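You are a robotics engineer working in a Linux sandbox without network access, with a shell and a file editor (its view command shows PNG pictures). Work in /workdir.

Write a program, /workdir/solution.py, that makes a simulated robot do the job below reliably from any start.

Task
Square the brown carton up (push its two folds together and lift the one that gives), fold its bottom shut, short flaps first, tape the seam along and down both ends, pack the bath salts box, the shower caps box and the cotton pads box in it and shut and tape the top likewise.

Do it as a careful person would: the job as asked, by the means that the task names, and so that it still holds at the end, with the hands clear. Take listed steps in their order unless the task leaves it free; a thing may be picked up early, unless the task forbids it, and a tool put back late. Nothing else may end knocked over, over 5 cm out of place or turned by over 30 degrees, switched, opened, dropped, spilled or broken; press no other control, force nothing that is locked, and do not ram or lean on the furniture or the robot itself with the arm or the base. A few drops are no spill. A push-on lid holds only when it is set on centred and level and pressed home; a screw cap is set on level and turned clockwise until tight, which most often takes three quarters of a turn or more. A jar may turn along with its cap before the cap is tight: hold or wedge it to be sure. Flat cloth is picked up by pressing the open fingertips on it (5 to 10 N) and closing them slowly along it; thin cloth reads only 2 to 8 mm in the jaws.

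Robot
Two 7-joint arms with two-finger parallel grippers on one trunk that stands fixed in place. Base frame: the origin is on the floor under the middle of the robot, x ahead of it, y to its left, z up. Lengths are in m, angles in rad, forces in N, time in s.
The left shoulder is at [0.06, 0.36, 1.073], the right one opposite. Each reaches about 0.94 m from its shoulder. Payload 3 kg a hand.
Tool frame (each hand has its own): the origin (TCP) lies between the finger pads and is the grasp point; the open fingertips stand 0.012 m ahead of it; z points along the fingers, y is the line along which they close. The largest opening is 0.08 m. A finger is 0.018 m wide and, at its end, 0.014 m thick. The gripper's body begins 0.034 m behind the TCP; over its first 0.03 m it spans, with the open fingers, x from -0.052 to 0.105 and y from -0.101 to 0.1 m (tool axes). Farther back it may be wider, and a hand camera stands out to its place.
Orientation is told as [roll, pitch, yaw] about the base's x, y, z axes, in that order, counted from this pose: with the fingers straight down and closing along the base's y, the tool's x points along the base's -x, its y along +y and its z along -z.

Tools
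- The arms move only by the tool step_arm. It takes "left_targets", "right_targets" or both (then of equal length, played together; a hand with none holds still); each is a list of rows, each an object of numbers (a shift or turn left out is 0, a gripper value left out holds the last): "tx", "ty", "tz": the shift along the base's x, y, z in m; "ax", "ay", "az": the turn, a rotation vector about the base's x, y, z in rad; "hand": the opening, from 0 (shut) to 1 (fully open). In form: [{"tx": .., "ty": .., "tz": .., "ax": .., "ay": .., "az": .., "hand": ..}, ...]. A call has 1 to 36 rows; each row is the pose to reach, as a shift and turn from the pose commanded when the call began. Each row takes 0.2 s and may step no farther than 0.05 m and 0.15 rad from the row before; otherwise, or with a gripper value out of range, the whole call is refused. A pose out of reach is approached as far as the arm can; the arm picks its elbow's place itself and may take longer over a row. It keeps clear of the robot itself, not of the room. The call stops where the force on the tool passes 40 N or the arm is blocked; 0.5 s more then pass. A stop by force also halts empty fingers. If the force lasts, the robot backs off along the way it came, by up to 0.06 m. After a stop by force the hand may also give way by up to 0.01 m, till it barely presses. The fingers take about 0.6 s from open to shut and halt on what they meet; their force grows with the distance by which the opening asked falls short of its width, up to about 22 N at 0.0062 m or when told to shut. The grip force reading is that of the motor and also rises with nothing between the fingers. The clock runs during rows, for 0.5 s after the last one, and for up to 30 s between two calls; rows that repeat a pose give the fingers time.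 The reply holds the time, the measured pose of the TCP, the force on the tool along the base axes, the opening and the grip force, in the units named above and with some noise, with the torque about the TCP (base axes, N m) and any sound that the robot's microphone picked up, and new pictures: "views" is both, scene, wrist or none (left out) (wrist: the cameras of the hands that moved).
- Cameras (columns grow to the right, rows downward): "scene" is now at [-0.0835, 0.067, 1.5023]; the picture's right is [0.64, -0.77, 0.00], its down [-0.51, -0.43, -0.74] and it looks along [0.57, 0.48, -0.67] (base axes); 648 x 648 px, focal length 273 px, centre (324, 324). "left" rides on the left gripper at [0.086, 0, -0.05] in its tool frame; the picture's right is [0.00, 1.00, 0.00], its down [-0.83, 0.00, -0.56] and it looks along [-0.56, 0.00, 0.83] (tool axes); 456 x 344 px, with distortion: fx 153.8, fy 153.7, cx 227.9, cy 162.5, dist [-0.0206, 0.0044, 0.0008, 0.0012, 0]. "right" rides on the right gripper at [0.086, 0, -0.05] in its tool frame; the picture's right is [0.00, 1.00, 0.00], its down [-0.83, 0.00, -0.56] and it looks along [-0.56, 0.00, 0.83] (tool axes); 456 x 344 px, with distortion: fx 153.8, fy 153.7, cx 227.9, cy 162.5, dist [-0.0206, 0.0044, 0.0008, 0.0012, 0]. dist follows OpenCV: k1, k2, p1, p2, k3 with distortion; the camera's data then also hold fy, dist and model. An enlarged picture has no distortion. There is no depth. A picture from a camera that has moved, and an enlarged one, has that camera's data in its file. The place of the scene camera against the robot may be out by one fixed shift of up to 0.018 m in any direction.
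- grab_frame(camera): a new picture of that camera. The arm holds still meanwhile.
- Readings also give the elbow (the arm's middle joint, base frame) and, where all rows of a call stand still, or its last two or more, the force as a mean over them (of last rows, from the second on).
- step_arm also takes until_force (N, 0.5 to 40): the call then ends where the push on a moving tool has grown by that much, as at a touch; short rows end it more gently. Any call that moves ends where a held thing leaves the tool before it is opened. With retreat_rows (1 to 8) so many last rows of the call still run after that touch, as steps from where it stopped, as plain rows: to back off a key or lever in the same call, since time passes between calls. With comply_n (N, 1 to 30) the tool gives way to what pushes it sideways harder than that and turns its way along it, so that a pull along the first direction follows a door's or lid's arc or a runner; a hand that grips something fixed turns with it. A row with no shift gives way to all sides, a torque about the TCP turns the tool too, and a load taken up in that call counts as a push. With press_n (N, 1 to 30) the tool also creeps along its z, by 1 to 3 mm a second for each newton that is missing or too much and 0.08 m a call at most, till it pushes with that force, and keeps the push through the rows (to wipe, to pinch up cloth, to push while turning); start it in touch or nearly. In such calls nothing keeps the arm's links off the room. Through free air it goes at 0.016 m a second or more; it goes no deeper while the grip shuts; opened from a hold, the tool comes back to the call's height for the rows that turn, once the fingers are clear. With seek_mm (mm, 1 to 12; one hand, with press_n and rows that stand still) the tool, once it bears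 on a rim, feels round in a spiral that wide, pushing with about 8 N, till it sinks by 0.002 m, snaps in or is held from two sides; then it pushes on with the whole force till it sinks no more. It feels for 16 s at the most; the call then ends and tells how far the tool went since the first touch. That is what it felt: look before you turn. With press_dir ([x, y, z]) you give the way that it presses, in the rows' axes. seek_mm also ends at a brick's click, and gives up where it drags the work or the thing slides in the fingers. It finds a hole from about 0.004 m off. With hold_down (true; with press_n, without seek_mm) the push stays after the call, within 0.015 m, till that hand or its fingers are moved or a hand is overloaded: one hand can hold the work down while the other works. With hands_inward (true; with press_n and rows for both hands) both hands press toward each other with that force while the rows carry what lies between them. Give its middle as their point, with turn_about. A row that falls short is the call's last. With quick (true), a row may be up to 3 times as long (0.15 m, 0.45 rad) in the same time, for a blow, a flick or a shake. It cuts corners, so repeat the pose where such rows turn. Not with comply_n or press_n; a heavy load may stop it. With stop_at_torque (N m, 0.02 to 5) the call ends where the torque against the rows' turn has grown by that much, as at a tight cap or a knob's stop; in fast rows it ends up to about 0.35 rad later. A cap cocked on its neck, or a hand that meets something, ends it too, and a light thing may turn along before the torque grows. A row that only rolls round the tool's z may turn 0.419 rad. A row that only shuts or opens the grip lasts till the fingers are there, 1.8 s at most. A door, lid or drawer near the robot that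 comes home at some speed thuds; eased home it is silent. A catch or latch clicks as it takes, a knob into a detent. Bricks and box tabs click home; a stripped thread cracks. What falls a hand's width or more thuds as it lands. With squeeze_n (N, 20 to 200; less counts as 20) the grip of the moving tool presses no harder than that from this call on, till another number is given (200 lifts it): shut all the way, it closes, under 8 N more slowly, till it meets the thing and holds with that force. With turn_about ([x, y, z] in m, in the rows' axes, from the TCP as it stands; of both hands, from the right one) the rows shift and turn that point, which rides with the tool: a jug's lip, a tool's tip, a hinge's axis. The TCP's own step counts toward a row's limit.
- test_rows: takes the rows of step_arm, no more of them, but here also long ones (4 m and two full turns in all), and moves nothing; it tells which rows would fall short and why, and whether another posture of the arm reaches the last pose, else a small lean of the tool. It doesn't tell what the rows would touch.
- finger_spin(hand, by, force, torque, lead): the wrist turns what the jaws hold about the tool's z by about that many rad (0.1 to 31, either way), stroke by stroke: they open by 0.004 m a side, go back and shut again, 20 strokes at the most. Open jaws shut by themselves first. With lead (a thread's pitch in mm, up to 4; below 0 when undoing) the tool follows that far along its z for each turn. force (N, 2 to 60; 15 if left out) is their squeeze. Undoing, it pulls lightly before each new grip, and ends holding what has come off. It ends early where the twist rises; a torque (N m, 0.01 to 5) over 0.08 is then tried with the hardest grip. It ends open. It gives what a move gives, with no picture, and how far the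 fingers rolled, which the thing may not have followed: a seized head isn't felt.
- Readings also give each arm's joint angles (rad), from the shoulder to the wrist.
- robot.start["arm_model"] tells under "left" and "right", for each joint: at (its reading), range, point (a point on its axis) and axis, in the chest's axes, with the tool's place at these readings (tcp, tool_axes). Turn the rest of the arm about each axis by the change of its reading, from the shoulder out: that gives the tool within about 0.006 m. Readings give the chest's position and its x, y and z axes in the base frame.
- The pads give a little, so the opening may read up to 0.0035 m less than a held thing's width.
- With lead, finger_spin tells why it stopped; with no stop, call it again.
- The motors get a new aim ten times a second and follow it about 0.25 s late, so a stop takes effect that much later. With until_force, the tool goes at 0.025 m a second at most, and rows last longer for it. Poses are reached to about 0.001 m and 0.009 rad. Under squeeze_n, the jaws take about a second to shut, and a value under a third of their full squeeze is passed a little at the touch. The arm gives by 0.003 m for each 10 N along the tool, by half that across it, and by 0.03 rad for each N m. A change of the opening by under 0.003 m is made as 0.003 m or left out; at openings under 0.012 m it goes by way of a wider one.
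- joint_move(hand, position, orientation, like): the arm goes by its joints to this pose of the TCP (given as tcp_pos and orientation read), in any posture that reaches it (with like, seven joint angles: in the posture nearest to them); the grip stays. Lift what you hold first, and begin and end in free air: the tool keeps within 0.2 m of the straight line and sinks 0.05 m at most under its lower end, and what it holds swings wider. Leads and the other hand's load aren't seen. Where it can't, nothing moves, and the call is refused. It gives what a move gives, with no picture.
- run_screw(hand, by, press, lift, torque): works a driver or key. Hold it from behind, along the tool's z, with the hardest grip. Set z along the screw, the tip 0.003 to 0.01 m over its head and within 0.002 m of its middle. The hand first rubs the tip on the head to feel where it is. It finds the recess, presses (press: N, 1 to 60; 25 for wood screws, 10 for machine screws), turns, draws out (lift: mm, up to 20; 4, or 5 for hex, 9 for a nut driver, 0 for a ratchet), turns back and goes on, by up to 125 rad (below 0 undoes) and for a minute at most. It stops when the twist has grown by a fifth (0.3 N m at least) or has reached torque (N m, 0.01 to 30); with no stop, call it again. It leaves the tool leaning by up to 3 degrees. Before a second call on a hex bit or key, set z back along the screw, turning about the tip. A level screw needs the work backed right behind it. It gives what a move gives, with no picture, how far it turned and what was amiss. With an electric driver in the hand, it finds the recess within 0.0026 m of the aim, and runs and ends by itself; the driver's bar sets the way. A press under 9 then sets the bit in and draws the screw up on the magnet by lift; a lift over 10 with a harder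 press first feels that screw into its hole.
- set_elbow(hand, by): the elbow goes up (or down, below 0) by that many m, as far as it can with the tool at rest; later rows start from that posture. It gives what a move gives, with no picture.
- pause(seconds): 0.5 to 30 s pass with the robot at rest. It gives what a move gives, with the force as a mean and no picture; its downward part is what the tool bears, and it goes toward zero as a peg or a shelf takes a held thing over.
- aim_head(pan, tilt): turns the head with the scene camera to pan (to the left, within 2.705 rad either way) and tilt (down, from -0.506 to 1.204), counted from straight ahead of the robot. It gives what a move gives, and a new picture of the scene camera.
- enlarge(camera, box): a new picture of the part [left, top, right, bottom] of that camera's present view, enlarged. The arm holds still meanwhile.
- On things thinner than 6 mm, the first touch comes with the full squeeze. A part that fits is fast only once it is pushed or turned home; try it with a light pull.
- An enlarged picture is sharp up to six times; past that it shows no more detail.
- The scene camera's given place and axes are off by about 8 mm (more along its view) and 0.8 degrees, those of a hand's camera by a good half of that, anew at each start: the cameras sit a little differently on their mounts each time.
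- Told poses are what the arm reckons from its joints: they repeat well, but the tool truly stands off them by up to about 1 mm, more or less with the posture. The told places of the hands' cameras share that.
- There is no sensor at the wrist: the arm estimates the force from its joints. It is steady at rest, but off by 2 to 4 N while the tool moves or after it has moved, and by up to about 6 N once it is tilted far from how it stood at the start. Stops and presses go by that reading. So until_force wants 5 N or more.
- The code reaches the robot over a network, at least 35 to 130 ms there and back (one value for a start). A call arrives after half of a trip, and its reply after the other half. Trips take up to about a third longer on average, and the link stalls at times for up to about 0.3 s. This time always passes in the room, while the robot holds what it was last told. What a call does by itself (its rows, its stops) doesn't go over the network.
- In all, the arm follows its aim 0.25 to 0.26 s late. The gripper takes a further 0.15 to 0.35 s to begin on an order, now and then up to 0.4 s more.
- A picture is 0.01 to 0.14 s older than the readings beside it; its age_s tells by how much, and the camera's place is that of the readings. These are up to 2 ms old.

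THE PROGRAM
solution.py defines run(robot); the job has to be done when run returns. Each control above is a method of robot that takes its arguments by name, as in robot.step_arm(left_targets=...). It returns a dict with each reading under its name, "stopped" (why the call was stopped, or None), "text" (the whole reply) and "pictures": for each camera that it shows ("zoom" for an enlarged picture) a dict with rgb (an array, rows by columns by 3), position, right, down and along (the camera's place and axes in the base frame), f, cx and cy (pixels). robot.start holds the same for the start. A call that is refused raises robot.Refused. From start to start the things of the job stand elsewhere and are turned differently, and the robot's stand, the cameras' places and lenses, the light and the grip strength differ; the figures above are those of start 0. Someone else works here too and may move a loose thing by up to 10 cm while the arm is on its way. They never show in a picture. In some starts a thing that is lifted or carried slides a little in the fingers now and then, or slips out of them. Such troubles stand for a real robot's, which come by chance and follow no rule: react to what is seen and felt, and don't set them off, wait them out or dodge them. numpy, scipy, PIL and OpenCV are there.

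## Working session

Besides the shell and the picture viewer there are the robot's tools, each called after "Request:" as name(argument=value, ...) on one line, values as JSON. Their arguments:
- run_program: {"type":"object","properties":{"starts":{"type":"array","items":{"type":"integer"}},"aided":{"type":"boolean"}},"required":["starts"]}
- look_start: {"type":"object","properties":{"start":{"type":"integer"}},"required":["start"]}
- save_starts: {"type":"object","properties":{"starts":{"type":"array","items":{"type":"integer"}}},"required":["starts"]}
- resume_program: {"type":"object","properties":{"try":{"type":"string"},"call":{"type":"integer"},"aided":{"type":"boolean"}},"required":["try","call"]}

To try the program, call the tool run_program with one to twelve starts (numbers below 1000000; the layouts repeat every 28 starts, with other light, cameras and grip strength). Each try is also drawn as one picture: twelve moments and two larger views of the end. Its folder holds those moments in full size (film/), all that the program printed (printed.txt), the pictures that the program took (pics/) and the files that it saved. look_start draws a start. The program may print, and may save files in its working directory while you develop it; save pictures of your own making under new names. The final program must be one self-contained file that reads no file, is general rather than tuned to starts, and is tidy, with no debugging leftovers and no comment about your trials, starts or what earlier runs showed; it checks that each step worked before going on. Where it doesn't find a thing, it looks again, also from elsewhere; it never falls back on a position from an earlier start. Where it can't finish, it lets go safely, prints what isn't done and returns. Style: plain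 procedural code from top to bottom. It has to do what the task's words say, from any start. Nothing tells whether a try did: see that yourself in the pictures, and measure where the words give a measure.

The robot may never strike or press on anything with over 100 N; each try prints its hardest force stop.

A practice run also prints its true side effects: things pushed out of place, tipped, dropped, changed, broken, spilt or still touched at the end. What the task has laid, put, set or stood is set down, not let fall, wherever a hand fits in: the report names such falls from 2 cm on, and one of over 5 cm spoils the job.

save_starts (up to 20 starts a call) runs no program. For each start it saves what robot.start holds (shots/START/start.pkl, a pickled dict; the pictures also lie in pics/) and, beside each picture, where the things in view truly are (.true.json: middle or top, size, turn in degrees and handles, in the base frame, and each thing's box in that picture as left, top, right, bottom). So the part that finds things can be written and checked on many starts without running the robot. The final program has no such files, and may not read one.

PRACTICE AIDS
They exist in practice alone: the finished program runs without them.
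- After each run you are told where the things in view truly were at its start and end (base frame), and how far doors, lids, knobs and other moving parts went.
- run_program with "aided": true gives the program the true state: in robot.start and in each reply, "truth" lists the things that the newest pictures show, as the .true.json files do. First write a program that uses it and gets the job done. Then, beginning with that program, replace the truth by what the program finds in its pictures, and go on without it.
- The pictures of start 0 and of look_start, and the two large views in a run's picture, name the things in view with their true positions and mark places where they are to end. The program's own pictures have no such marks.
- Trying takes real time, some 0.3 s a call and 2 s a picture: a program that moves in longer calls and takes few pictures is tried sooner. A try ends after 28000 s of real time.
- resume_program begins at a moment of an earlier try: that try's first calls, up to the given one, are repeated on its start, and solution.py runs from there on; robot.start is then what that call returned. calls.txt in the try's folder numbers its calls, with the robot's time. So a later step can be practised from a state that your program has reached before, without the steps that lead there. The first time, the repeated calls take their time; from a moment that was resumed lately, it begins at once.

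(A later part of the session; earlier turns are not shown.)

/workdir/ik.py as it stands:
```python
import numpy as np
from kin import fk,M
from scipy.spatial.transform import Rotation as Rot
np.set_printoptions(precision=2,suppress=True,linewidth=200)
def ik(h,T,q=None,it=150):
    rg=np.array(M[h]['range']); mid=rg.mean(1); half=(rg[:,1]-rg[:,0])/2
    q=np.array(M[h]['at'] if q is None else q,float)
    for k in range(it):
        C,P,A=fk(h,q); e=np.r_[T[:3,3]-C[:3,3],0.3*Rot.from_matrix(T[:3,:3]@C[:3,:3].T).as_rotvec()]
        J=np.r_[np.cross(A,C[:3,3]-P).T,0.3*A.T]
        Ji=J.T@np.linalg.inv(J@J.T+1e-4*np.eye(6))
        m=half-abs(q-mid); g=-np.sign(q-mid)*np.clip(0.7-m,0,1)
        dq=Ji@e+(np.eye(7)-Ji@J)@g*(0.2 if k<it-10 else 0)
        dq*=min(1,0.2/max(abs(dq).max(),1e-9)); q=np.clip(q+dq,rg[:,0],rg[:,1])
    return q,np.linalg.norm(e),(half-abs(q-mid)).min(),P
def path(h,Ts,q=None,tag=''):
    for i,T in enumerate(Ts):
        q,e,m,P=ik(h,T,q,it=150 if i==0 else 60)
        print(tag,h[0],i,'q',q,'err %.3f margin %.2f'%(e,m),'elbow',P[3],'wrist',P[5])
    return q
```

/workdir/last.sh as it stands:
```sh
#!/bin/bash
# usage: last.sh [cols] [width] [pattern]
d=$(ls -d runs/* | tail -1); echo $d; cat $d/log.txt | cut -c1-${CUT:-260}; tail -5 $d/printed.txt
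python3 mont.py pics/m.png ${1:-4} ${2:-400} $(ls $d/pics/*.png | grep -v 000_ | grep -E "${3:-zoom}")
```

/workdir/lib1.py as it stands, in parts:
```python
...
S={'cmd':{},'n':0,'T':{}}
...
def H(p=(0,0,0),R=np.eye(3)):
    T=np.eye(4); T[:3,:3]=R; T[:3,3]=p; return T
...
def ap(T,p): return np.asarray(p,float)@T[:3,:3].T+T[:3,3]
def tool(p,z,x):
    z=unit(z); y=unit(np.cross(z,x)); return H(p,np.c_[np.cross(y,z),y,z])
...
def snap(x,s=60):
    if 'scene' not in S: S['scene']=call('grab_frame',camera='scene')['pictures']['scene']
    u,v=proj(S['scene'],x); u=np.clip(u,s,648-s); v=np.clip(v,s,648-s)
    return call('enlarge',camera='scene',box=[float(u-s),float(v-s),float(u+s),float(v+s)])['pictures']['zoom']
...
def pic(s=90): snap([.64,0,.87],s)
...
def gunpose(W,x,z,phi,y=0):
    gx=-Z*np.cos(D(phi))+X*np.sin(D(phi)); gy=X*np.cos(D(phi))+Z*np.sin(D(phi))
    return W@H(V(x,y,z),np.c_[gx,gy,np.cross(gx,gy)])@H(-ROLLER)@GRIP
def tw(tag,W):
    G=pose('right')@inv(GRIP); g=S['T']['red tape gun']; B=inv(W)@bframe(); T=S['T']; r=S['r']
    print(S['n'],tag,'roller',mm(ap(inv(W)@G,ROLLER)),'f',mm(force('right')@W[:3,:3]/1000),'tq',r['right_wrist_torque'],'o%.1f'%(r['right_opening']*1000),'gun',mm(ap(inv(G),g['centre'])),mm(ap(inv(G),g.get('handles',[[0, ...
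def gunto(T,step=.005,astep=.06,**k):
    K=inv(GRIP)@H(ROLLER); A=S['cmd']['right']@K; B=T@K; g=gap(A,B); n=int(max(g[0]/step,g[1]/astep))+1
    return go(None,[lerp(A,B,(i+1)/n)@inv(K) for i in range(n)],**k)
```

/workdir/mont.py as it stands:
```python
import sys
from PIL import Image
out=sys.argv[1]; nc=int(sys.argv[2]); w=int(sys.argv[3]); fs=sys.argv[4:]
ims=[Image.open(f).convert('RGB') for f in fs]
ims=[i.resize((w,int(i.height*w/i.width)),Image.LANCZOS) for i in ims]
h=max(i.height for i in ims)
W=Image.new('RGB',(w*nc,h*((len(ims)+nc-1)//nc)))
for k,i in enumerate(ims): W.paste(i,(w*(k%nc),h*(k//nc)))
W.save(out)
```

```bash
cd /workdir && CUT=200 ./last.sh 3 500; ls runs/030_start14 runs/030_start14/pics; for f in exp_overfold.py exp_tip.py exp_close.py exp_tape2.py; do echo "#### $f"; sed -n '/^def main/,$p' $f; done
```

```text
runs/030_start14
   [3 step_arm] heard: rip
3 x roller (-49,0,178) f (6,-3,2) tq [0.31, -0.24, 0.67] o21.8 gun (2,1,0) (-92,-15,0)  B (0,0,119) y0 [90, 90] Lf (-2,1,1)
5 hold roller (-50,-1,178) f (6,-3,1) tq [0.41, -0.2, 0.63] o21.8 gun (2,1,0) (-92,-15,-1)  B (0,0,119) y0 [90, 90] Lf (-3,0,28)
   [7 step_arm] heard: rip
7 x-80 roller (-80,-1,178) f (5,-2,0) tq [0.18, -0.24, 0.54] o21.8 gun (1,2,-1) (-92,-16,-1)  B (0,0,119) y0 [90, 90] Lf (-3,1,26)
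   [8 step_arm] heard: rip
8 x-100 roller (-100,-1,176) f (4,-3,-4) tq [0.41, -0.12, 0.57] o21.8 gun (2,1,-1) (-92,-16,0)  B (0,0,119) y0 [90, 90] Lf (-3,1,27)
9 c roller (-110,0,176) f (3,-4,0) tq [0.15, -0.35, 0.63] o21.8 gun (1,1,0) (-92,-16,0)  B (0,0,119) y0 [90, 90] Lf (-3,1,28)
10 c roller (-115,1,172) f (0,-3,4) tq [0.16, -0.66, 0.49] o22.2 gun (1,2,0) (-92,-17,0)  B (0,0,119) y0 [90, 90] Lf (-3,1,27)
11 c roller (-113,1,163) f (4,-2,2) tq [0.18, -0.84, 0.62] o23.8 gun (-1,5,0) (-93,-22,-1)  B (0,0,119) y0 [90, 90] Lf (-4,1,27)
12 c roller (-111,1,153) f (3,-1,2) tq [0.31, -0.87, 0.61] o25.0 gun (-4,7,0) (-93,-25,0)  B (0,0,119) y0 [90, 90] Lf (-4,1,27)
   [13 step_arm] heard: rip
13 c roller (-109,-1,144) f (3,-3,3) tq [0.16, -1.16, 0.52] o26.1 gun (-5,8,0) (-93,-29,0)  B (0,0,119) y0 [90, 90] Lf (-4,1,27)
14 c roller (-106,-1,136) f (4,-3,6) tq [0.01, -1.58, 0.61] o27.7 gun (-6,9,-1) (-91,-31,2)  B (0,0,119) y0 [90, 90] Lf (-4,1,27)
   [15 step_arm] heard: rip
15 c roller (-106,-1,127) f (3,-3,7) tq [0.03, -1.66, 0.57] o29.3 gun (-5,11,-2) (-88,-34,4)  B (0,0,119) y0 [90, 90] Lf (-4,1,26)
16 phi45 roller (-107,0,127) f (1,-4,6) tq [0.22, -1.51, 0.16] o30.8 gun (-5,14,-2) (-86,-36,8)  B (0,2,119) y0 [90, 90] Lf (-4,1,27)
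17 phi38 roller (-107,0,128) f (2,-3,9) tq [0.09, -1.76, 0.19] o32.4 gun (-6,15,-2) (-84,-38,9)  B (0,2,119) y0 [90, 90] Lf (-4,1,27)
18 phi30 roller (-109,2,128) f (2,-3,12) tq [0.28, -1.99, 0.36] o34.3 gun (-6,18,-4) (-80,-41,12)  B (0,3,119) y0 [90, 90] Lf (-3,1,26)
19 phi20 roller (-109,5,129) f (3,-2,14) tq [0.66, -2.25, 0.51] o38.2 gun (-8,22,-5) (-74,-43,15)  B (0,12,119) y0 [90, 90] Lf (-3,1,25)
   [20 step_arm] stopped in row 6 (right hand): passed its limit at 59 N
HALT stopped in row 6 (right hand): the force on the tool passed its limit at 59 N (the readings are from after the stop); the commanded pose is now the me
20 halt B(618,22,848) y0 t1|w92.8 b:92,97,90,90 t:0?,0,-4,18|L(673,58,912) f(-2,1,6) o48 R(503,4,1054) f(4,-2,6) o39
[-0.183, 0.665, 0.539, 1.822, 1.098, 0.805, 0.948] [0.382, 0.15, -0.014, 2.353, 1.895, 1.407, 0.367]
runs/030_start14:
calls.txt
film
film.png
log.txt
pics
printed.txt
replies.pkl
solution.py

runs/030_start14/pics:
168_zoom.json
168_zoom.png
169_scene.json
169_scene.png
170_zoom.json
170_zoom.png
174_zoom.json
174_zoom.png
191_zoom.json
191_zoom.png
#### exp_overfold.py
#### exp_tip.py
def main():
    zt=.731; pic()
    c=bframe()[:3,3]+Z*.034
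    both([clamp(c+Z*.1,.25,-90),clamp(c,.14,-90)],lh=.45,rh=.45); sw('at')
    both([clamp(c,.102,-90)],step=.006,hold=1); sw('clamp'); pic()
    e=V(.62+.034,0,zt+.119)
    P=[clamp(c+Z*.015,.102,-90)]
    for t in np.linspace(0,1,7)[1:]:
        p=c+(e-c)*t; a=t*np.pi/2; p[2]=zt+.015+.108*np.cos(a)+.119*np.sin(a); P.append(clamp(p,.102,-90+90*t))
    both(P,step=.02,astep=.1,hold=1); sw('turned'); pic()
    both([clamp(e,.102,0)],step=.006); sw('down')
    both([clamp(e,.12,0),clamp(e,.2,0)],step=.02); sw('free')
    W=wframe(zt,Y); Hs=.163
    def two(x,z): return tipd(W,x,0,Hs+z,-90),tipd(W,-x,0,Hs+z,-90)
    both([two(.26,.06),two(.18,.05)],lh=1,rh=1); sw('ready',W); pic()
    for x,z in ((.15,.05),(.125,.045),(.122,.02),(.122,.002)):
        both([two(x,z)],step=.01,hold=1); sw('fold',W)
    pic()
    for z in (.002,-.01,-.022,-.035):
        both([two(.122,z)],step=.01,hold=1); sw('z%d'%(z*1000),W)
        both([two(.122,.09)],step=.02,hold=2); sw('rest',W)
    pic()
#### exp_close.py
def main():
    zt=.731; Hl=.167; Hs=.163; pic()
    W=wframe(zt,Y)
    def two(x,z): return tipd(W,x,0,Hs+z,-90),tipd(W,-x,0,Hs+z,-90)
    for k in (3,6):
        both([two(.122,-.036)],step=.02,hold=1)
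        call('pause',seconds=k)
        sw('press',W)
        both([two(.122,.09)],step=.02,hold=2); sw('rest',W)
    turn90(zt,Hl,(.62,0))
    W=wframe(zt,X)
    both([[H([0,s*.08,.08])@T for s,T in zip((1,-1),lp(W,Hl,0,15,30))],lp(W,Hl,-20,15,30)],lh=1,rh=1); sw('ready',W)
    for th in (20,40,60,96):
        both([lp(W,Hl,th-10,15,30),lp(W,Hl,th,15,30)],step=.01); sw('th%d'%th,W)
    pic(); call('pause',seconds=6)
    both([[H([0,s*.06,.1])@T for s,T in zip((1,-1),lp(W,Hl,90,15,30))]],step=.02); sw('rest',W); pic()
    G=H([.761,-.449,.7607],rv(Z*D(25)))
    g=G@tool([-.035,-.016,-.004],-Z,-X)
    W=wframe(zt,X)
    go(tipd(W,-.07,0,Hl+.08,0),H(Z*.1)@g)
    go(tipd(W,-.07,0,Hl-.005,0),g,step=.012); sw('held',W); pic()
    go(rh=0,squeeze_n=200); gst('grip')
    go(None,H(Z*.03)@g,step=.005,hold=1); gst('lift'); snap([.7,-.3,.85],130)
#### exp_tape2.py
def main():
    zt=.731; Ht=.169; pic(); W=H([.617,-.001,zt]); R=.0125; E=.109; phi=-10
    S['cmd']['left']=tipd(W,-.07,0,Ht-.011,0)
    go(None,gunpose(W,E+.025,Ht-.055,phi),step=.02,hold=2); tw('behind',W)
    for d in (-.006,-.013):
        go(None,gunpose(W,E+R+d,Ht-.055,phi),step=.004,hold=2); tw('in%d'%(d*1000),W)
    for z in (-.045,-.03,-.012):
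        go(None,gunpose(W,E+R-.013,Ht+z,phi),step=.005,hold=0); tw('z%d'%(z*1000),W)
    for x,z in ((.116,.003),(.109,.012),(.1,.011)):
        go(None,gunpose(W,x,Ht+z,phi),step=.004); tw('c',W)
    for x in (.09,.075,.06):
        go(None,gunpose(W,x,Ht+R-.004,phi),step=.005); tw('x%d'%(x*1000),W)
    go([tipd(W,-.07,0,Ht+.06,0)],step=.01); tw('lift',W)
    go([tipd(W,-.07,.2,Ht+.06,0),lookpose([.71,.16,1.03],[.71,0,.88],Z)],hold=2)
    def look():
        p=ap(W,[.05,0,Ht]); snap(p,40)
        P=call('grab_frame',camera='left')['pictures']['left']; u,v=proj(P,p); call('enlarge',camera='left',box=[float(u-110),float(v-80),float(u+110),float(v+80)])
    look()
    for x in (.045,.03,0,-.03):
        go(None,gunpose(W,x,Ht+R-.004,phi),step=.005); tw('x%d'%(x*1000),W)
    look()
```

View /workdir/pics/m.png

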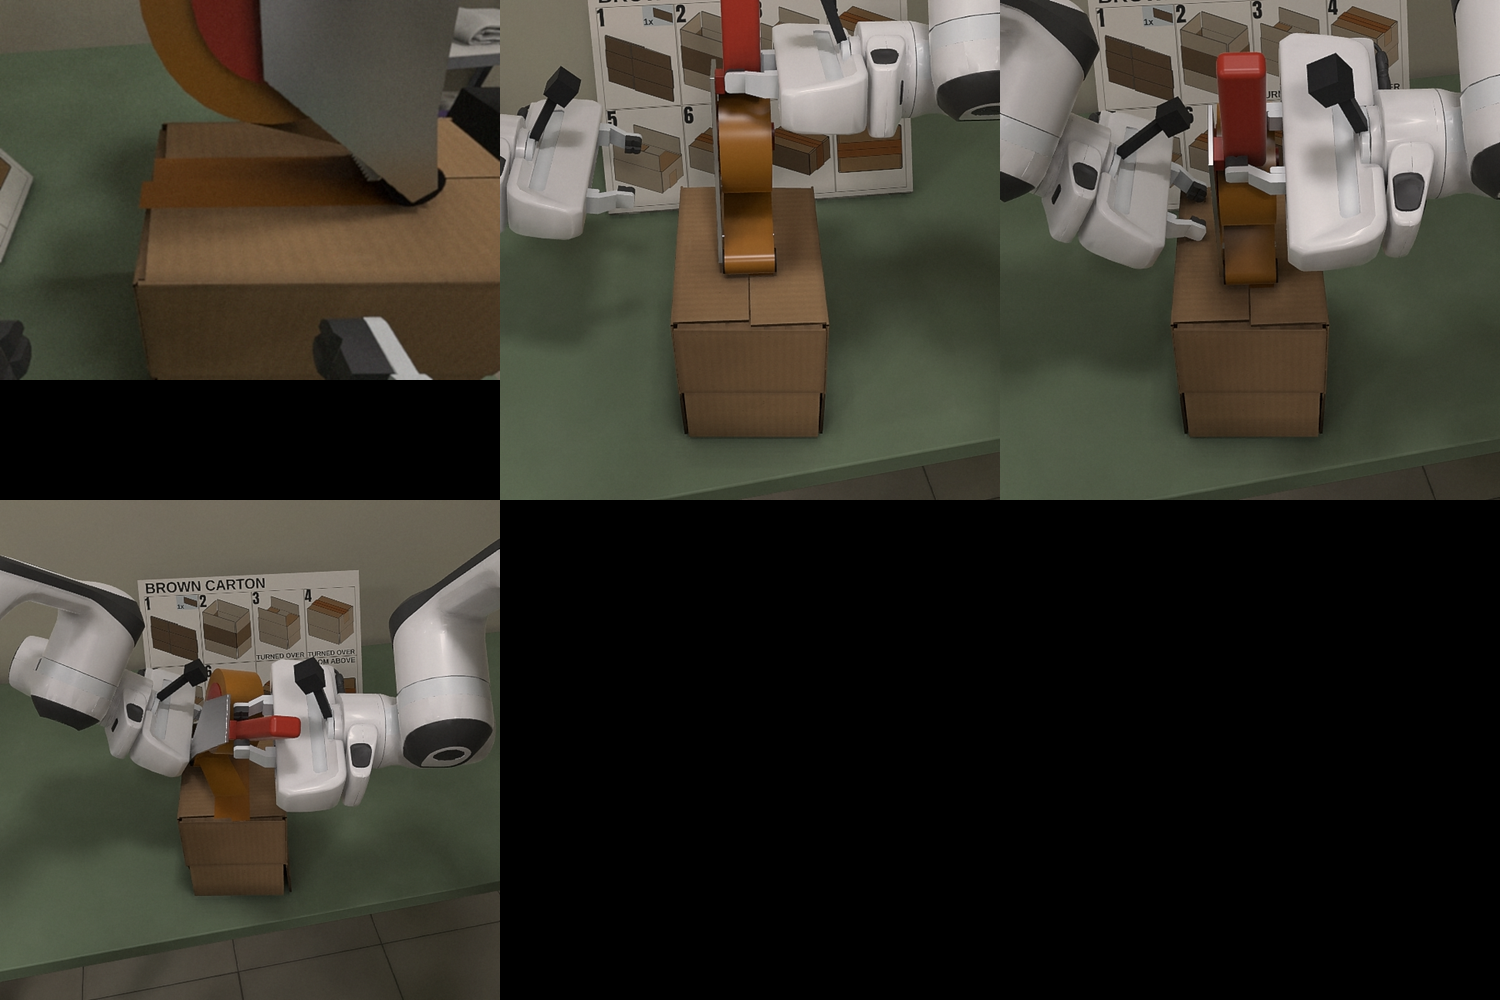

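```bash
cd /workdir && diff lib0.py exp_overfold.py | cut -c1-220 | tail -50; ls runs/028_start14/pics
```

```text
35,36c86,131
<     R=Rot.from_matrix(C@Ct.T).as_matrix()
<     return np.array(cam)-R@np.array([0.086,0,-0.05]),R
---
>     R=Rot.from_matrix(np.c_[right,down,a]@Ct.T).as_matrix()
>     return H(np.array(cam)-R@np.array([0.086,0,-0.05]),R)
> def mm(p): return '('+','.join('%d'%round(1000*x) for x in p)+')'
> def st(tag='',F=np.eye(4)):
>     T=S['T']; c=T.get('brown carton',{})
>     def a(n): t=T.get(n); return '-' if t is None else '%d'%t['now']+('' if t.get('n')==S['n'] else '?')
>     ang='w%.1f'%T.get('left wall',{}).get('now',-1)+' b:'+','.join(a(n+' bottom flap') for n in ('left','right','front','back'))+' t:'+','.join(a(n+' top flap') for n in ('left','right','front','back'))
>     hs=' '.join('%s%s f%s o%d'%(h[0].upper(),mm(ap(inv(F),pose(h)[:3,3])),mm(force(h)@F[:3,:3]/1000),1000*S['r'][h+'_opening']) for h in ('left','right'))
>     print('%d %s C%s y%d t%d | %s | %s'%(S['n'],tag,mm(ap(inv(F),c.get('centre',[0,0,0]))),c.get('yaw',0),c.get('tilt',0),ang,hs))
> def down(p,yaw=0): return H(p,rv(Z*yaw)@R0)
> def relocate(h,name,to,yaw2=0):
>     t=S['T'][name]; a=(D(t['yaw'])+np.pi/2)%np.pi-np.pi/2; p=V(*t['centre']); p[2]=t['foot_top_z'][1]-0.012
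>     g={'left':'lh','right':'rh'}[h]
>     go(**{h:[down(p+Z*0.1,a),down(p,a)],g:1}); go(**{g:0},squeeze_n=20)
>     q=V(to[0],to[1],p[2]+0.001)
>     go(**{h:[down(p+Z*0.1,a),down(q+Z*0.1,yaw2),down(q+Z*.01,yaw2),down(q,yaw2)]}); go(**{g:1}); go(**{h:down(q+Z*0.15,yaw2)})
> def cframe():
>     c=S['T']['brown carton']; return H([c['centre'][0],c['centre'][1],c['foot_top_z'][0]],rv(Z*D(c['yaw'])))
> def finish():
>     pass
> def run(robot):
>     begin(robot)
>     F=H([0.659,-0.011,0.732],rv(Z*D(-91)))
>     mid=ap(F,[0.0,0,0.05])
>     def tip(p,lean,x,c=(0.009,0,0.012)):
>         z=V(np.sin(D(lean)),0,-np.cos(D(lean)))
>         return F@tool(V(*p),z,x)@H(-V(*c))
>     cr=(-0.009,0,0.012)
>     go(tip([-0.3,0,0.2],0,X),tip([0.1,0,0.03],0,X,cr),step=0.03); snap(mid,80)
>     go(None,tip([0.1,0,0.04],0,X,cr)); st('',F); F[:2,3]=cframe()[:2,3]
>     go(tip([-0.115,0,0.02],0,X),[tip([0.255,0,0.04],0,X,cr),tip([0.255,0,0.02],0,X,cr)],step=0.03); st('down',F)
>     zl=zr=0.0025
>     go([tip([-0.115,0,zl],0,X),tip([-0.105,0,zl],0,X)],[tip([0.255,0,zr],0,X,cr),tip([0.245,0,zr],0,X,cr)],step=0.006); st('in',F)
>     go(tip([-0.092,0,zl],0,X),tip([0.232,0,zr+0.003],0,X,cr),step=0.003,hold=2); st('load',F)
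>     def rp(a,pre,dn,lean,cz): return tip([0.105+0.14*np.cos(D(a))-pre/1000,0,0.003+0.14*np.sin(D(a))-dn/1000],-lean,X,(-0.009,0,cz/1000))
>     def lp(pre,ll): return tip([-0.105+pre/1000,0,zl+0.018*np.sin(D(ll))],ll,X)
>     for a,pre,dn,lean,cz,ll in ((6,13,0,0,7,0),(12,11,0,0,7,0),(20,7,0,5,7,0),(30,3,0,25,4,5),(35,2,0,35,-15,10),(40,2,0,35,-36,15),(60,3,0,20,-37,35),(78,3,8,8,-37,50)):
>         go(lp(pre,ll),rp(a,pre,dn,lean,cz),step=0.008,hold=1); st('a%d'%a,F)
>         if a in (40,78): snap(mid,80)
>     go(lp(-30,50),rp(95,3,10,-10,-37),step=0.008,hold=1); st('95',F); snap(mid,80)
>     go(tip([-0.35,0,0.2],20,X)); st('leftout',F)
>     def arc(a): return rp(a,np.interp(a,[95,110],[3,0]),np.interp(a,[95,110,130],[10,5,2]),np.interp(a,[30,60,95,150],[35,20,-10,-60]),-37)
>     go(None,[arc(a) for a in range(95,131,5)],hold=1); st('at130',F); snap(mid,80)
>     go(None,[arc(a) for a in range(130,151,5)],hold=1); st('at150',F); snap(mid,80)
>     go(None,[H([0,0,0.1])@arc(150)],step=0.01,hold=1); st('rel',F);snap(mid,80)
>     call('pause',seconds=10); st('wait',F)
138_zoom.json
138_zoom.png
139_scene.json
139_scene.png
140_zoom.json
140_zoom.png
157_zoom.json
157_zoom.png
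158_left.json
158_left.png
159_zoom.json
159_zoom.png
164_zoom.json
164_zoom.png
165_left.json
165_left.png
166_zoom.json
166_zoom.png
```

```bash
cd /workdir && tail -22 runs/030_start14/calls.txt | cut -c1-120; cat lib1.py > solution.py; cat >> solution.py <<'E'
def main():
    zt=.731; Ht=.169; pic(); W=H([.617,-.001,zt]); R=.0125; E=.109
    S['cmd']['left']=H(-Z*.012)@W@tool([.05,.045,Ht+.008],[0,-.87,-.5],Z)@H(-Z*.012)
    def look(): snap(ap(W,[-.11,0,Ht-.01]),35)
    gunto(gunpose(W,-.115,Ht+.005,55),step=.005); tw('x',W)
    gunto(gunpose(W,-.135,Ht+.003,55),step=.005); tw('x',W); look()
    gunto(gunpose(W,-.135,Ht-.015,55),step=.005); tw('x',W); look()
    gunto(gunpose(W,-.125,Ht-.015,55),step=.003); tw('in',W)
    gunto(gunpose(W,-.117,Ht-.015,55),step=.003); tw('in',W); look()
    for z in (-.025,-.035,-.05):
        gunto(gunpose(W,-.117,Ht+z,55),step=.004); tw('c',W)
    look()
    for phi in (45,38,30):
        gunto(gunpose(W,-.119-max(0,45-phi)*.0003,Ht-.05,phi),step=.01); tw('phi%d'%phi,W)
    look()
    gunto(gunpose(W,-.14,Ht-.05,20),step=.005); tw('off',W)
    gunto(gunpose(W,-.15,Ht-.05,0),step=.005); tw('off',W)
    gunto(gunpose(W,-.16,Ht-.06,-10),step=.005); tw('off',W); look()
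    gunto(gunpose(W,-.16,Ht-.06,-10,-.03),step=.005); tw('off',W)
    gunto(gunpose(W,-.16,Ht-.06,-10,-.1),step=.01); tw('off',W); look()
E
python3 dry.py 030_start14 137
```

```text
129 213.1 s enlarge
130 213.2 s grab_frame
131 213.2 s enlarge
132 216.0 s step_arm
133 217.6 s step_arm
134 218.9 s step_arm
135 219.0 s enlarge
136 220.9 s step_arm
137 222.5 s step_arm
138 223.7 s step_arm
139 224.8 s step_arm
140 226.0 s step_arm
141 227.2 s step_arm
142 228.3 s step_arm
143 229.5 s step_arm
144 230.6 s step_arm
145 231.8 s step_arm
146 232.9 s step_arm
147 234.1 s step_arm
148 235.2 s step_arm
149 236.9 s step_arm
150 237.0 s enlarge
call 4 right margin 0.28 row 4 [ 0.513 -0.167  0.033  2.757  2.05   1.299 -0.473] [0.358 0.003 1.037]
call 6 right margin 0.28 row 0 [ 0.514 -0.153  0.03   2.756  2.051  1.306 -0.485] [0.358 0.003 1.032]
call 8 right margin 0.29 row 0 [ 0.516 -0.104  0.019  2.746  2.051  1.325 -0.519] [0.36  0.003 1.019]
dry ok 26 calls/workdir/solution.py:33: UserWarning: Gimbal lock detected. Setting third angle to zero since it is not possible to uniquely determine all angles.
  r=getattr(S['robot'],name)(**kw); S['n']+=1
```

Request:
resume_program(try="030_start14", call=137, aided=true)

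```text
start 14: the program ran to its end; ended at 246 s after 25 calls; force stops 0; side effects: supply carton back bottom is still touched; tape gun is still touched; picture: runs/031_start14/film.png
truly, at the start (base frame, m): brown carton middle [0.659, -0.011, 0.733], turned -91.0 degrees; bath salts box middle [0.495, 0.181, 0.756], turned -110.0 degrees; brown carton inside top [0.617, -0.01, 0.805], turned -91.0 degrees; shower caps box middle [0.786, 0.263, 0.747], turned 165.0 degrees; cotton pads box middle [0.651, 0.192, 0.758], turned 157.0 degrees; brown carton back bottom flap middle [0.574, -0.15, 0.742], turned to 0.0 degrees (shut 90.0, open 0.0); brown carton back wall middle [0.658, -0.151, 0.742], turned to 178.0 degrees (shut 90.0, open 0.0); brown carton back top flap middle [0.741, -0.152, 0.742], turned to 0.0 degrees (shut 90.0, open 0.0); brown carton front bottom flap middle [0.575, -0.01, 0.733], turned to 0.0 degrees (shut 90.0, open 0.0); brown carton left bottom flap middle [0.579, 0.025, 0.739], turned to 0.0 degrees (shut 90.0, open 0.0); brown carton left wall middle [0.659, 0.024, 0.739], turned to 2.0 degrees (shut 90.0, open 0.0); brown carton front top flap middle [0.743, -0.012, 0.733], turned to 0.0 degrees (shut 90.0, open 0.0); brown carton left top flap middle [0.739, 0.024, 0.739], turned to 0.0 degrees (shut 90.0, open 0.0); red tape gun middle [0.761, -0.449, 0.76], turned 25.0 degrees
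truly, at the end (base frame, m): brown carton middle [0.614, -0.095, 0.847], turned 0.0 degrees; bath salts box middle [0.498, 0.521, 0.756], turned 180.0 degrees; brown carton inside top [0.614, -0.023, 0.89], turned 0.0 degrees; shower caps box middle [0.699, 0.52, 0.747], turned -180.0 degrees; cotton pads box middle [0.601, 0.52, 0.758], turned -180.0 degrees; red tape gun middle [0.532, -0.1, 0.989], turned 175.0 degrees; brown carton back bottom flap middle [0.621, 0.013, 0.896], turned to 90.4 degrees (shut 90.0, open 0.0); brown carton back wall middle [0.621, 0.049, 0.848], turned to 92.7 degrees (shut 90.0, open 0.0); brown carton right bottom flap middle [0.689, -0.022, 0.891], turned to 91.0 degrees (shut 90.0, open 0.0); brown carton right wall middle [0.725, -0.024, 0.847], turned to 87.3 degrees (shut 90.0, open 0.0); brown carton front bottom flap middle [0.614, -0.059, 0.895], turned to 90.4 degrees (shut 90.0, open 0.0); brown carton left bottom flap middle [0.546, -0.024, 0.891], turned to 90.5 degrees (shut 90.0, open 0.0); brown carton back top flap middle [0.621, 0.059, 0.765], turned to -16.6 degrees (shut 90.0, open 0.0); brown carton right top flap middle [0.725, -0.023, 0.767], turned to -0.0 degrees (shut 90.0, open 0.0); brown carton left wall middle [0.511, -0.022, 0.847], turned to 87.3 degrees (shut 90.0, open 0.0); brown carton left top flap middle [0.511, -0.022, 0.767], turned to 0.0 degrees (shut 90.0, open 0.0)
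truly, parts that move: brown carton back bottom flap turns from 90 (shut) to 0 (open) degrees: 0 at the start, 0 to 90.4 on the way, 90.4 at the end; brown carton back wall turns from 90 (shut) to 0 (open) degrees: 178 at the start, 92.7 to 178 on the way, 92.7 at the end; brown carton back top flap turns from 90 (shut) to 0 (open) degrees: 0 at the start, -16.6 to 0.8 on the way, -16.6 at the end; brown carton front bottom flap turns from 90 (shut) to 0 (open) degrees: 0 at the start, 0 to 90.4 on the way, 90.4 at the end; brown carton left bottom flap turns from 90 (shut) to 0 (open) degrees: 0 at the start, 0 to 90.5 on the way, 90.5 at the end; brown carton left wall turns from 90 (shut) to 0 (open) degrees: 2 at the start, 2 to 87.3 on the way, 87.3 at the end; brown carton front top flap turns from 90 (shut) to 0 (open) degrees: 0 at the start, 0 to 18.6 on the way, 18.6 at the end; brown carton left top flap turns from 90 (shut) to 0 (open) degrees: 0 at the start, 0 to 0 on the way, 0 at the end
```

```bash
cd /workdir && CUT=150 ./last.sh 3 500
```

```text
runs/031_start14
3 x roller (-118,1,171) f (6,-3,-6) tq [0.36, 0.14, 0.82] o21.8 gun (2,1,0) (-92,-16,0)  B (0,0,119) y0 [90, 90] Lf (-3,0,27)
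4 x roller (-136,1,171) f (4,-2,-6) tq [0.3, 0.12, 0.51] o21.8 gun (1,1,0) (-92,-16,-1)  B (0,0,119) y0 [90, 90] Lf (-3,1,28)
6 x roller (-136,1,153) f (4,-2,-5) tq [0.13, 0.26, 0.57] o21.8 gun (2,1,0) (-91,-16,0)  B (0,0,119) y0 [90, 90] Lf (-3,1,28)
8 in roller (-125,1,153) f (3,-2,-6) tq [0.16, 0.18, 0.43] o21.8 gun (2,1,-1) (-91,-16,0)  B (0,0,119) y0 [90, 90] Lf (-3,1,28)
9 in roller (-120,2,152) f (2,-3,-5) tq [0.16, 0.54, 0.53] o22.2 gun (2,1,0) (-92,-14,0)  B (0,0,119) y0 [90, 90] Lf (-3,1,27)
11 c roller (-120,2,142) f (3,-2,-4) tq [0.23, 0.41, 0.79] o22.2 gun (2,-1,0) (-91,-15,0)  B (0,0,119) y0 [90, 90] Lf (-3,1,28)
12 c roller (-119,2,132) f (1,-3,-5) tq [0.2, 0.58, 0.52] o22.2 gun (3,0,0) (-92,-14,0)  B (0,0,119) y0 [90, 90] Lf (-3,1,28)
13 c roller (-119,2,117) f (1,-2,-5) tq [0.31, 0.4, 0.53] o22.6 gun (2,1,1) (-92,-14,0)  B (0,0,119) y0 [90, 90] Lf (-3,0,27)
15 phi45 roller (-119,1,118) f (3,-2,-7) tq [0.32, 0.2, 0.4] o22.6 gun (3,0,0) (-92,-14,0)  B (0,0,119) y0 [90, 90] Lf (-3,1,27)
   [16 step_arm] heard: snap
16 phi38 roller (-123,1,118) f (5,-2,-5) tq [0.17, 0.4, 0.67] o22.2 gun (3,0,0) (-91,-14,0)  B (0,0,119) y0 [90, 90] Lf (-3,1,28)
17 phi30 roller (-126,1,118) f (2,-2,-6) tq [0.32, 0.68, 0.52] o22.6 gun (3,-1,0) (-92,-14,0)  B (0,0,119) y0 [90, 90] Lf (-3,1,27)
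19 off roller (-141,1,119) f (2,-3,-6) tq [0.12, 0.13, 0.23] o22.2 gun (3,1,0) (-90,-15,0)  B (0,0,119) y0 [90, 90] Lf (-3,1,28)
20 off roller (-152,5,128) f (0,-2,17) tq [0.08, 0.44, 0.54] o24.2 gun (3,-3,2) (-92,-9,-2)  B (0,0,119) y0 [90, 90] Lf (-3,1,26)
21 off roller (-158,4,119) f (6,-3,20) tq [-0.05, 0.09, 0.56] o24.6 gun (-10,-6,1) (-105,1,-2)  B (0,0,119) y0 [90, 90] Lf (-3,1,27)
23 off roller (-160,-26,116) f (4,0,12) tq [0.11, 0.49, 0.56] o24.2 gun (-9,-7,1) (-104,2,0)  B (0,-22,116) y0 [90, 90] Lf (-2,-1,22)
24 off roller (-159,-98,115) f (5,-2,9) tq [0.21, 0.19, 0.67] o24.2 gun (-10,-7,-1) (-104,3,2)  B (0,-22,116) y0 [90, 90] Lf (-2,-1,22)
```

View /workdir/pics/m.png

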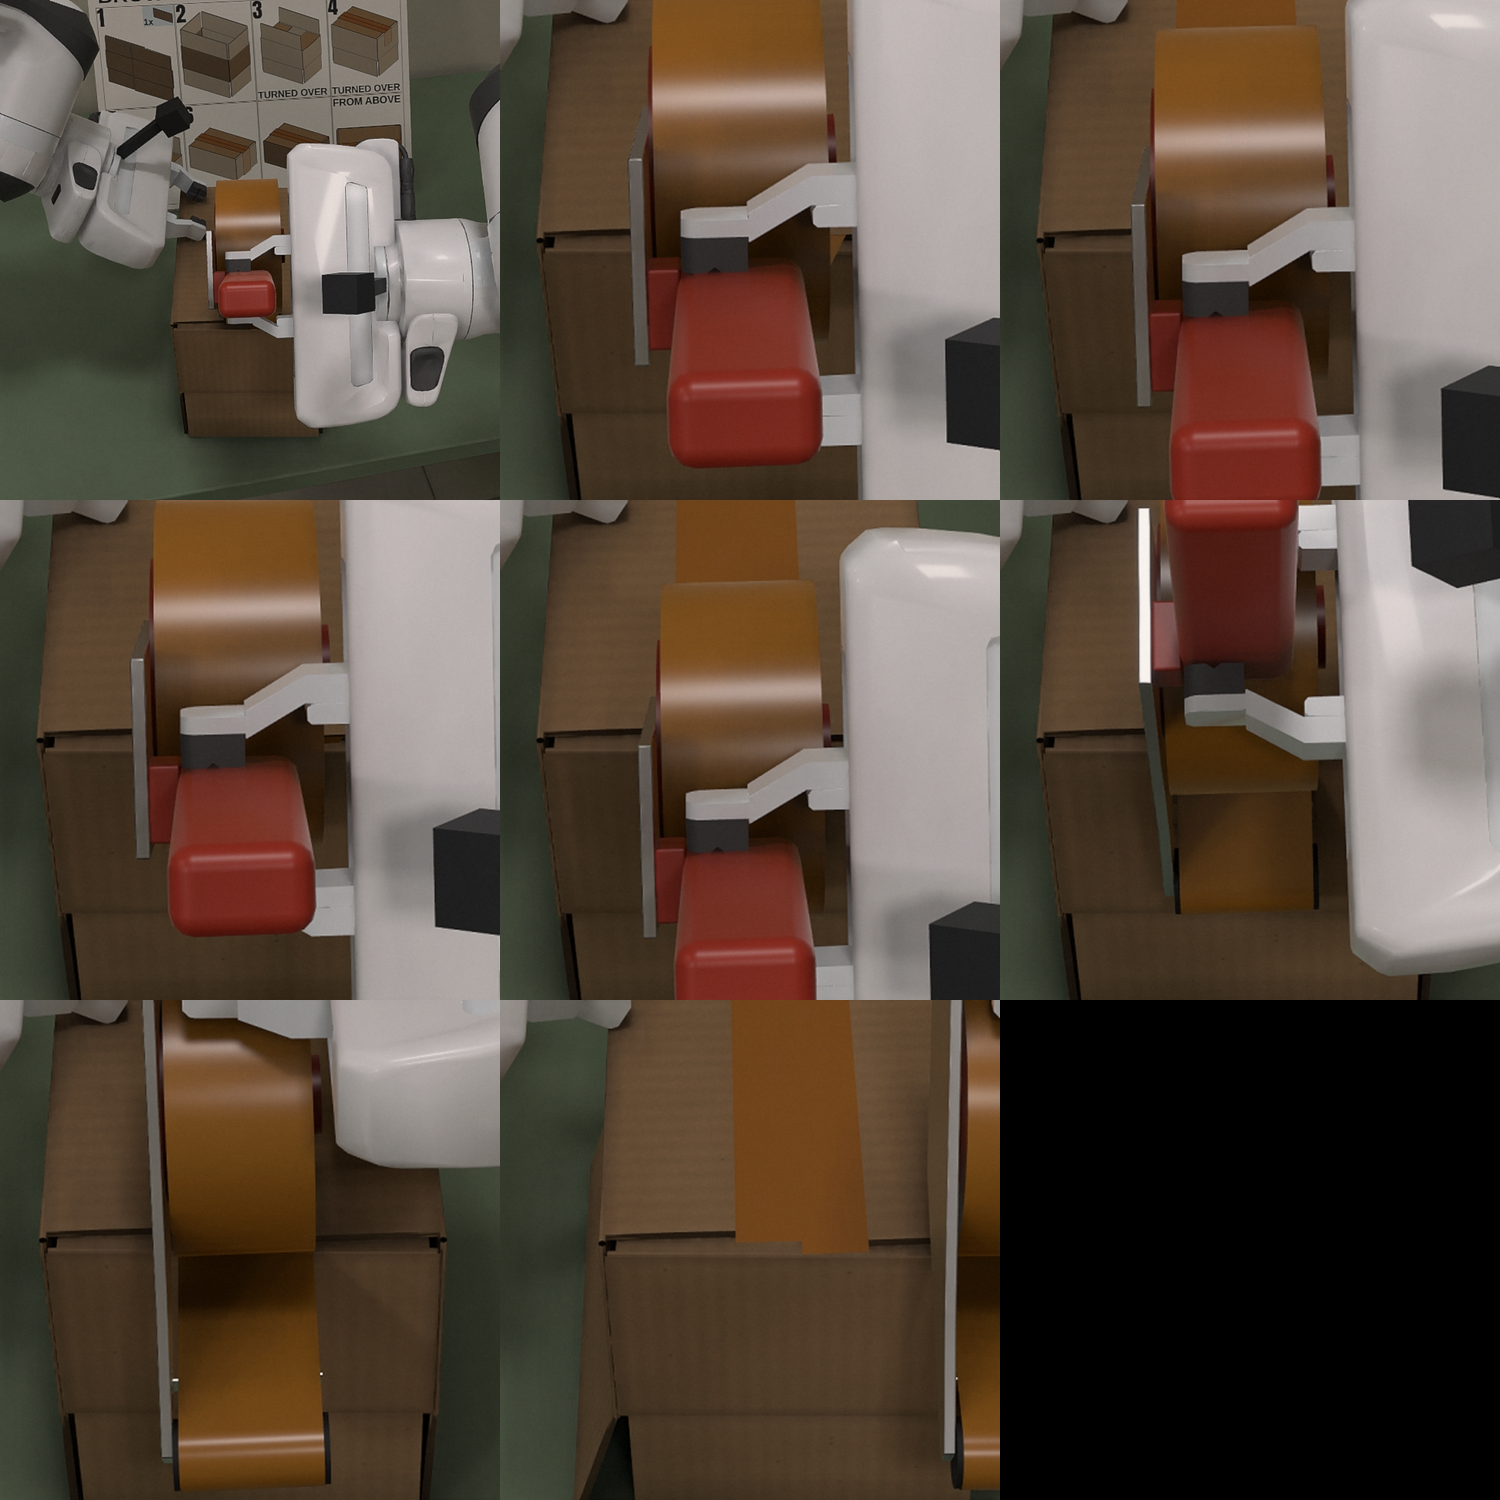

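```bash
cd /workdir; cat lib1.py > solution.py; cat >> solution.py <<'E'
def main():
    zt=.731; Ht=.169; pic(); W=H([.617,-.001,zt]); R=.0125; E=.109
    S['cmd']['left']=H(-Z*.012)@W@tool([.05,.045,Ht+.008],[0,-.87,-.5],Z)@H(-Z*.012)
    def look(): snap(ap(W,[-.11,0,Ht-.01]),35)
    gunto(gunpose(W,-.115,Ht+.005,55),step=.005); tw('x',W)
    gunto(gunpose(W,-.135,Ht+.003,70),step=.005); tw('x',W)
    gunto(gunpose(W,-.135,Ht-.02,75),step=.005); tw('x',W)
    for x in (-.124,-.121,-.118,-.115,-.112,-.109):
        gunto(gunpose(W,x,Ht-.02,75),step=.003,hold=2); tw('in',W)
    for z in (-.025,-.03,-.035,-.04,-.045,-.05,-.055,-.06,-.065,-.07):
        gunto(gunpose(W,-.109,Ht+z,75),step=.005); tw('c',W)
    for phi in (60,50,45,42,39,36):
        gunto(gunpose(W,-.121,Ht-.06,phi),step=.01); tw('phi%d'%phi,W)
    gunto(gunpose(W,-.15,Ht-.03,30),step=.01); tw('off',W)
    gunto(gunpose(W,-.16,Ht+.02,20,-.15),step=.02); tw('off',W); look()
    snap([.95,0,.87],50)
E
python3 dry.py 030_start14 137 2>/dev/null | tail -8
```

```text
call 8 right margin 0.26 row 0 [ 0.509  0.039  0.047  2.778  2.102  1.4   -1.031] [0.335 0.003 0.963]
call 9 right margin 0.27 row 0 [ 0.504  0.044  0.047  2.77   2.097  1.4   -1.028] [0.338 0.003 0.963]
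call 10 right margin 0.27 row 0 [ 0.499  0.049  0.047  2.763  2.092  1.4   -1.026] [0.341 0.003 0.963]
call 11 right margin 0.28 row 0 [ 0.494  0.055  0.048  2.755  2.087  1.4   -1.023] [0.344 0.003 0.963]
call 12 right margin 0.29 row 0 [ 0.488  0.066  0.05   2.75   2.085  1.403 -1.028] [0.346 0.003 0.961]
call 13 right margin 0.29 row 0 [ 0.485  0.085  0.051  2.745  2.084  1.41  -1.041] [0.346 0.003 0.956]
call 14 right margin 0.30 row 0 [ 0.482  0.103  0.053  2.741  2.084  1.416 -1.053] [0.346 0.003 0.951]
dry ok 32 calls
```

Request:
resume_program(try="030_start14", call=137, aided=true)

```text
start 14: the program ran to its end; ended at 255 s after 31 calls; force stops 0; side effects: supply carton back bottom is still touched; tape gun is still touched; picture: runs/032_start14/film.png
truly, at the start (base frame, m): brown carton middle [0.659, -0.011, 0.733], turned -91.0 degrees; bath salts box middle [0.495, 0.181, 0.756], turned -110.0 degrees; brown carton inside top [0.617, -0.01, 0.805], turned -91.0 degrees; shower caps box middle [0.786, 0.263, 0.747], turned 165.0 degrees; cotton pads box middle [0.651, 0.192, 0.758], turned 157.0 degrees; brown carton back bottom flap middle [0.574, -0.15, 0.742], turned to 0.0 degrees (shut 90.0, open 0.0); brown carton back wall middle [0.658, -0.151, 0.742], turned to 178.0 degrees (shut 90.0, open 0.0); brown carton back top flap middle [0.741, -0.152, 0.742], turned to 0.0 degrees (shut 90.0, open 0.0); brown carton front bottom flap middle [0.575, -0.01, 0.733], turned to 0.0 degrees (shut 90.0, open 0.0); brown carton left bottom flap middle [0.579, 0.025, 0.739], turned to 0.0 degrees (shut 90.0, open 0.0); brown carton left wall middle [0.659, 0.024, 0.739], turned to 2.0 degrees (shut 90.0, open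 0.0); brown carton front top flap middle [0.743, -0.012, 0.733], turned to 0.0 degrees (shut 90.0, open 0.0); brown carton left top flap middle [0.739, 0.024, 0.739], turned to 0.0 degrees (shut 90.0, open 0.0); red tape gun middle [0.761, -0.449, 0.76], turned 25.0 degrees
truly, at the end (base frame, m): brown carton middle [0.614, -0.073, 0.85], turned 0.0 degrees; bath salts box middle [0.498, 0.521, 0.756], turned 180.0 degrees; brown carton inside top [0.615, -0.001, 0.892], turned 0.0 degrees; shower caps box middle [0.699, 0.52, 0.747], turned -180.0 degrees; cotton pads box middle [0.601, 0.52, 0.758], turned -180.0 degrees; brown carton back bottom flap middle [0.621, 0.035, 0.898], turned to 90.3 degrees (shut 90.0, open 0.0); brown carton right bottom flap middle [0.689, 0.0, 0.895], turned to 90.1 degrees (shut 90.0, open 0.0); red tape gun middle [0.46, -0.151, 1.072], turned 0.0 degrees; brown carton back wall middle [0.621, 0.07, 0.85], turned to 92.7 degrees (shut 90.0, open 0.0); brown carton right wall middle [0.725, -0.002, 0.85], turned to 87.3 degrees (shut 90.0, open 0.0); brown carton front bottom flap middle [0.615, -0.037, 0.898], turned to 90.3 degrees (shut 90.0, open 0.0); brown carton left bottom flap middle [0.547, -0.002, 0.895], turned to 90.1 degrees (shut 90.0, open 0.0); brown carton left wall middle [0.511, -0.001, 0.85], turned to 87.3 degrees (shut 90.0, open 0.0); brown carton left top flap middle [0.511, -0.001, 0.77], turned to 0.0 degrees (shut 90.0, open 0.0); leaflet middle [0.995, -0.017, 0.864], turned -86.0 degrees
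truly, parts that move: brown carton back bottom flap turns from 90 (shut) to 0 (open) degrees: 0 at the start, 0 to 90.3 on the way, 90.3 at the end; brown carton back wall turns from 90 (shut) to 0 (open) degrees: 178 at the start, 92.7 to 178 on the way, 92.7 at the end; brown carton back top flap turns from 90 (shut) to 0 (open) degrees: 0 at the start, 0 to 0.7 on the way, 0.6 at the end; brown carton front bottom flap turns from 90 (shut) to 0 (open) degrees: 0 at the start, 0 to 90.3 on the way, 90.3 at the end; brown carton left bottom flap turns from 90 (shut) to 0 (open) degrees: 0 at the start, 0 to 90.1 on the way, 90.1 at the end; brown carton left wall turns from 90 (shut) to 0 (open) degrees: 2 at the start, 2 to 87.3 on the way, 87.3 at the end; brown carton front top flap turns from 90 (shut) to 0 (open) degrees: 0 at the start, 0 to 1.2 on the way, 1.2 at the end; brown carton left top flap turns from 90 (shut) to 0 (open) degrees: 0 at the start, 0 to 0 on the way, 0 at the end
```

```bash
cd /workdir && CUT=130 ./last.sh 3 648
```

```text
runs/032_start14
3 x roller (-118,1,171) f (6,-3,-6) tq [0.36, 0.14, 0.82] o21.8 gun (2,1,0) (-92,-16,0)  B (0,0,119) y0 [90, 90] Lf (-3,0,27)
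4 x roller (-135,1,170) f (3,-3,-6) tq [0.31, 0.04, 0.62] o21.8 gun (2,1,0) (-92,-17,0)  B (0,0,119) y0 [90, 90] Lf (-3,1,27)
5 x roller (-136,1,147) f (5,-2,-6) tq [0.24, 0.18, 0.69] o21.8 gun (1,1,1) (-91,-16,0)  B (0,0,119) y0 [90, 90] Lf (-3,0,28)
6 in roller (-125,1,147) f (5,-2,-6) tq [0.18, 0.14, 0.63] o21.8 gun (1,2,0) (-93,-16,0)  B (0,0,119) y0 [90, 90] Lf (-3,0,27)
7 in roller (-122,1,147) f (3,-2,-6) tq [0.16, 0.19, 0.47] o21.8 gun (1,1,0) (-92,-16,0)  B (0,0,119) y0 [90, 90] Lf (-3,0,27)
   [8 step_arm] heard: rip
8 in roller (-121,2,147) f (-1,-1,-5) tq [0.22, 0.46, 0.4] o22.2 gun (1,1,0) (-92,-16,0)  B (0,0,119) y0 [90, 90] Lf (-3,1,27)
   [9 step_arm] heard: rip
9 in roller (-119,2,146) f (0,-1,-4) tq [0.1, 0.5, 0.52] o22.6 gun (2,-1,0) (-92,-15,-1)  B (0,0,119) y0 [90, 90] Lf (-3,0,27)
10 in roller (-116,2,146) f (-2,-2,-4) tq [0.09, 0.59, 0.42] o23.0 gun (2,-1,0) (-92,-12,0)  B (0,0,119) y0 [90, 90] Lf (-3,1,27)
11 in roller (-113,2,146) f (-1,-3,-6) tq [0.2, 0.59, 0.44] o23.4 gun (2,-2,0) (-93,-11,-1)  B (0,0,119) y0 [90, 90] Lf (-3,0,27)
12 c roller (-113,2,141) f (-1,-1,-4) tq [0.12, 0.68, 0.49] o23.8 gun (2,-2,1) (-93,-11,-1)  B (0,0,119) y0 [90, 90] Lf (-3,1,27)
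   [13 step_arm] heard: rip
13 c roller (-112,2,136) f (0,-2,-5) tq [0.29, 0.69, 0.63] o23.8 gun (2,-2,1) (-93,-11,-1)  B (0,0,119) y0 [90, 90] Lf (-3,0,27)
14 c roller (-112,2,131) f (1,-3,-5) tq [0.15, 0.63, 0.66] o23.8 gun (3,-2,1) (-93,-11,-1)  B (0,0,119) y0 [90, 90] Lf (-3,1,27)
15 c roller (-112,2,125) f (-1,-1,-5) tq [0.23, 0.68, 0.63] o23.8 gun (2,-2,0) (-92,-11,-1)  B (0,0,119) y0 [90, 90] Lf (-3,1,28)
16 c roller (-112,2,120) f (-1,-2,-5) tq [0.24, 0.53, 0.51] o23.8 gun (2,-3,0) (-93,-11,0)  B (0,0,119) y0 [90, 90] Lf (-3,1,27)
17 c roller (-112,2,116) f (0,-3,-4) tq [0.27, 0.59, 0.62] o23.8 gun (2,-2,1) (-93,-11,-1)  B (0,0,119) y0 [90, 90] Lf (-3,1,27)
18 c roller (-112,2,111) f (0,0,-6) tq [0.35, 0.65, 0.7] o23.8 gun (2,-3,1) (-92,-11,-1)  B (0,0,119) y0 [90, 90] Lf (-3,1,27)
19 c roller (-112,3,106) f (-2,-2,-4) tq [0.2, 0.65, 0.56] o23.8 gun (2,-2,0) (-93,-11,0)  B (0,0,119) y0 [90, 90] Lf (-3,1,27)
20 c roller (-112,2,102) f (0,-2,-4) tq [0.19, 0.53, 0.64] o23.8 gun (2,-3,0) (-93,-11,-1)  B (0,0,119) y0 [90, 90] Lf (-3,1,27)
21 c roller (-112,2,97) f (0,-2,-4) tq [0.19, 0.5, 0.73] o23.8 gun (2,-3,1) (-93,-11,-1)  B (0,0,119) y0 [90, 90] Lf (-3,1,27)
22 phi60 roller (-121,1,109) f (4,-3,-6) tq [0.15, 0.26, 0.4] o23.4 gun (2,-2,0) (-93,-11,-1)  B (0,0,119) y0 [90, 90] Lf (-3,1,26
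23 phi50 roller (-120,0,109) f (5,-2,-5) tq [0.05, 0.05, 0.56] o23.4 gun (2,-2,1) (-92,-11,0)  B (0,0,119) y0 [90, 90] Lf (-3,0,27
24 phi45 roller (-121,2,108) f (3,-1,-7) tq [0.35, 0.17, 0.42] o23.0 gun (2,-2,0) (-93,-12,-1)  B (0,0,119) y0 [90, 90] Lf (-3,1,2
25 phi42 roller (-121,1,108) f (4,-1,-5) tq [0.06, 0.1, 0.46] o23.0 gun (2,-1,1) (-92,-12,-1)  B (0,0,119) y0 [90, 90] Lf (-3,1,27
26 phi39 roller (-121,1,108) f (3,-2,-5) tq [0.1, 0.1, 0.34] o23.0 gun (2,-1,0) (-92,-12,-1)  B (0,0,119) y0 [90, 90] Lf (-3,1,28)
27 phi36 roller (-123,2,109) f (1,-2,-3) tq [0.08, 0.37, 0.41] o23.0 gun (2,-1,0) (-93,-13,0)  B (0,0,119) y0 [90, 90] Lf (-3,1,27
28 off roller (-150,1,139) f (4,-3,-6) tq [0.26, 0.28, 0.53] o22.2 gun (2,1,1) (-92,-15,-1)  B (0,0,119) y0 [90, 90] Lf (-3,1,28)
   [29 step_arm] heard: snap
29 off roller (-160,-149,189) f (5,-2,-5) tq [0.26, 0.18, 0.64] o22.2 gun (2,1,0) (-92,-15,-1)  B (0,0,119) y0 [90, 90] Lf (-3,1,2
```

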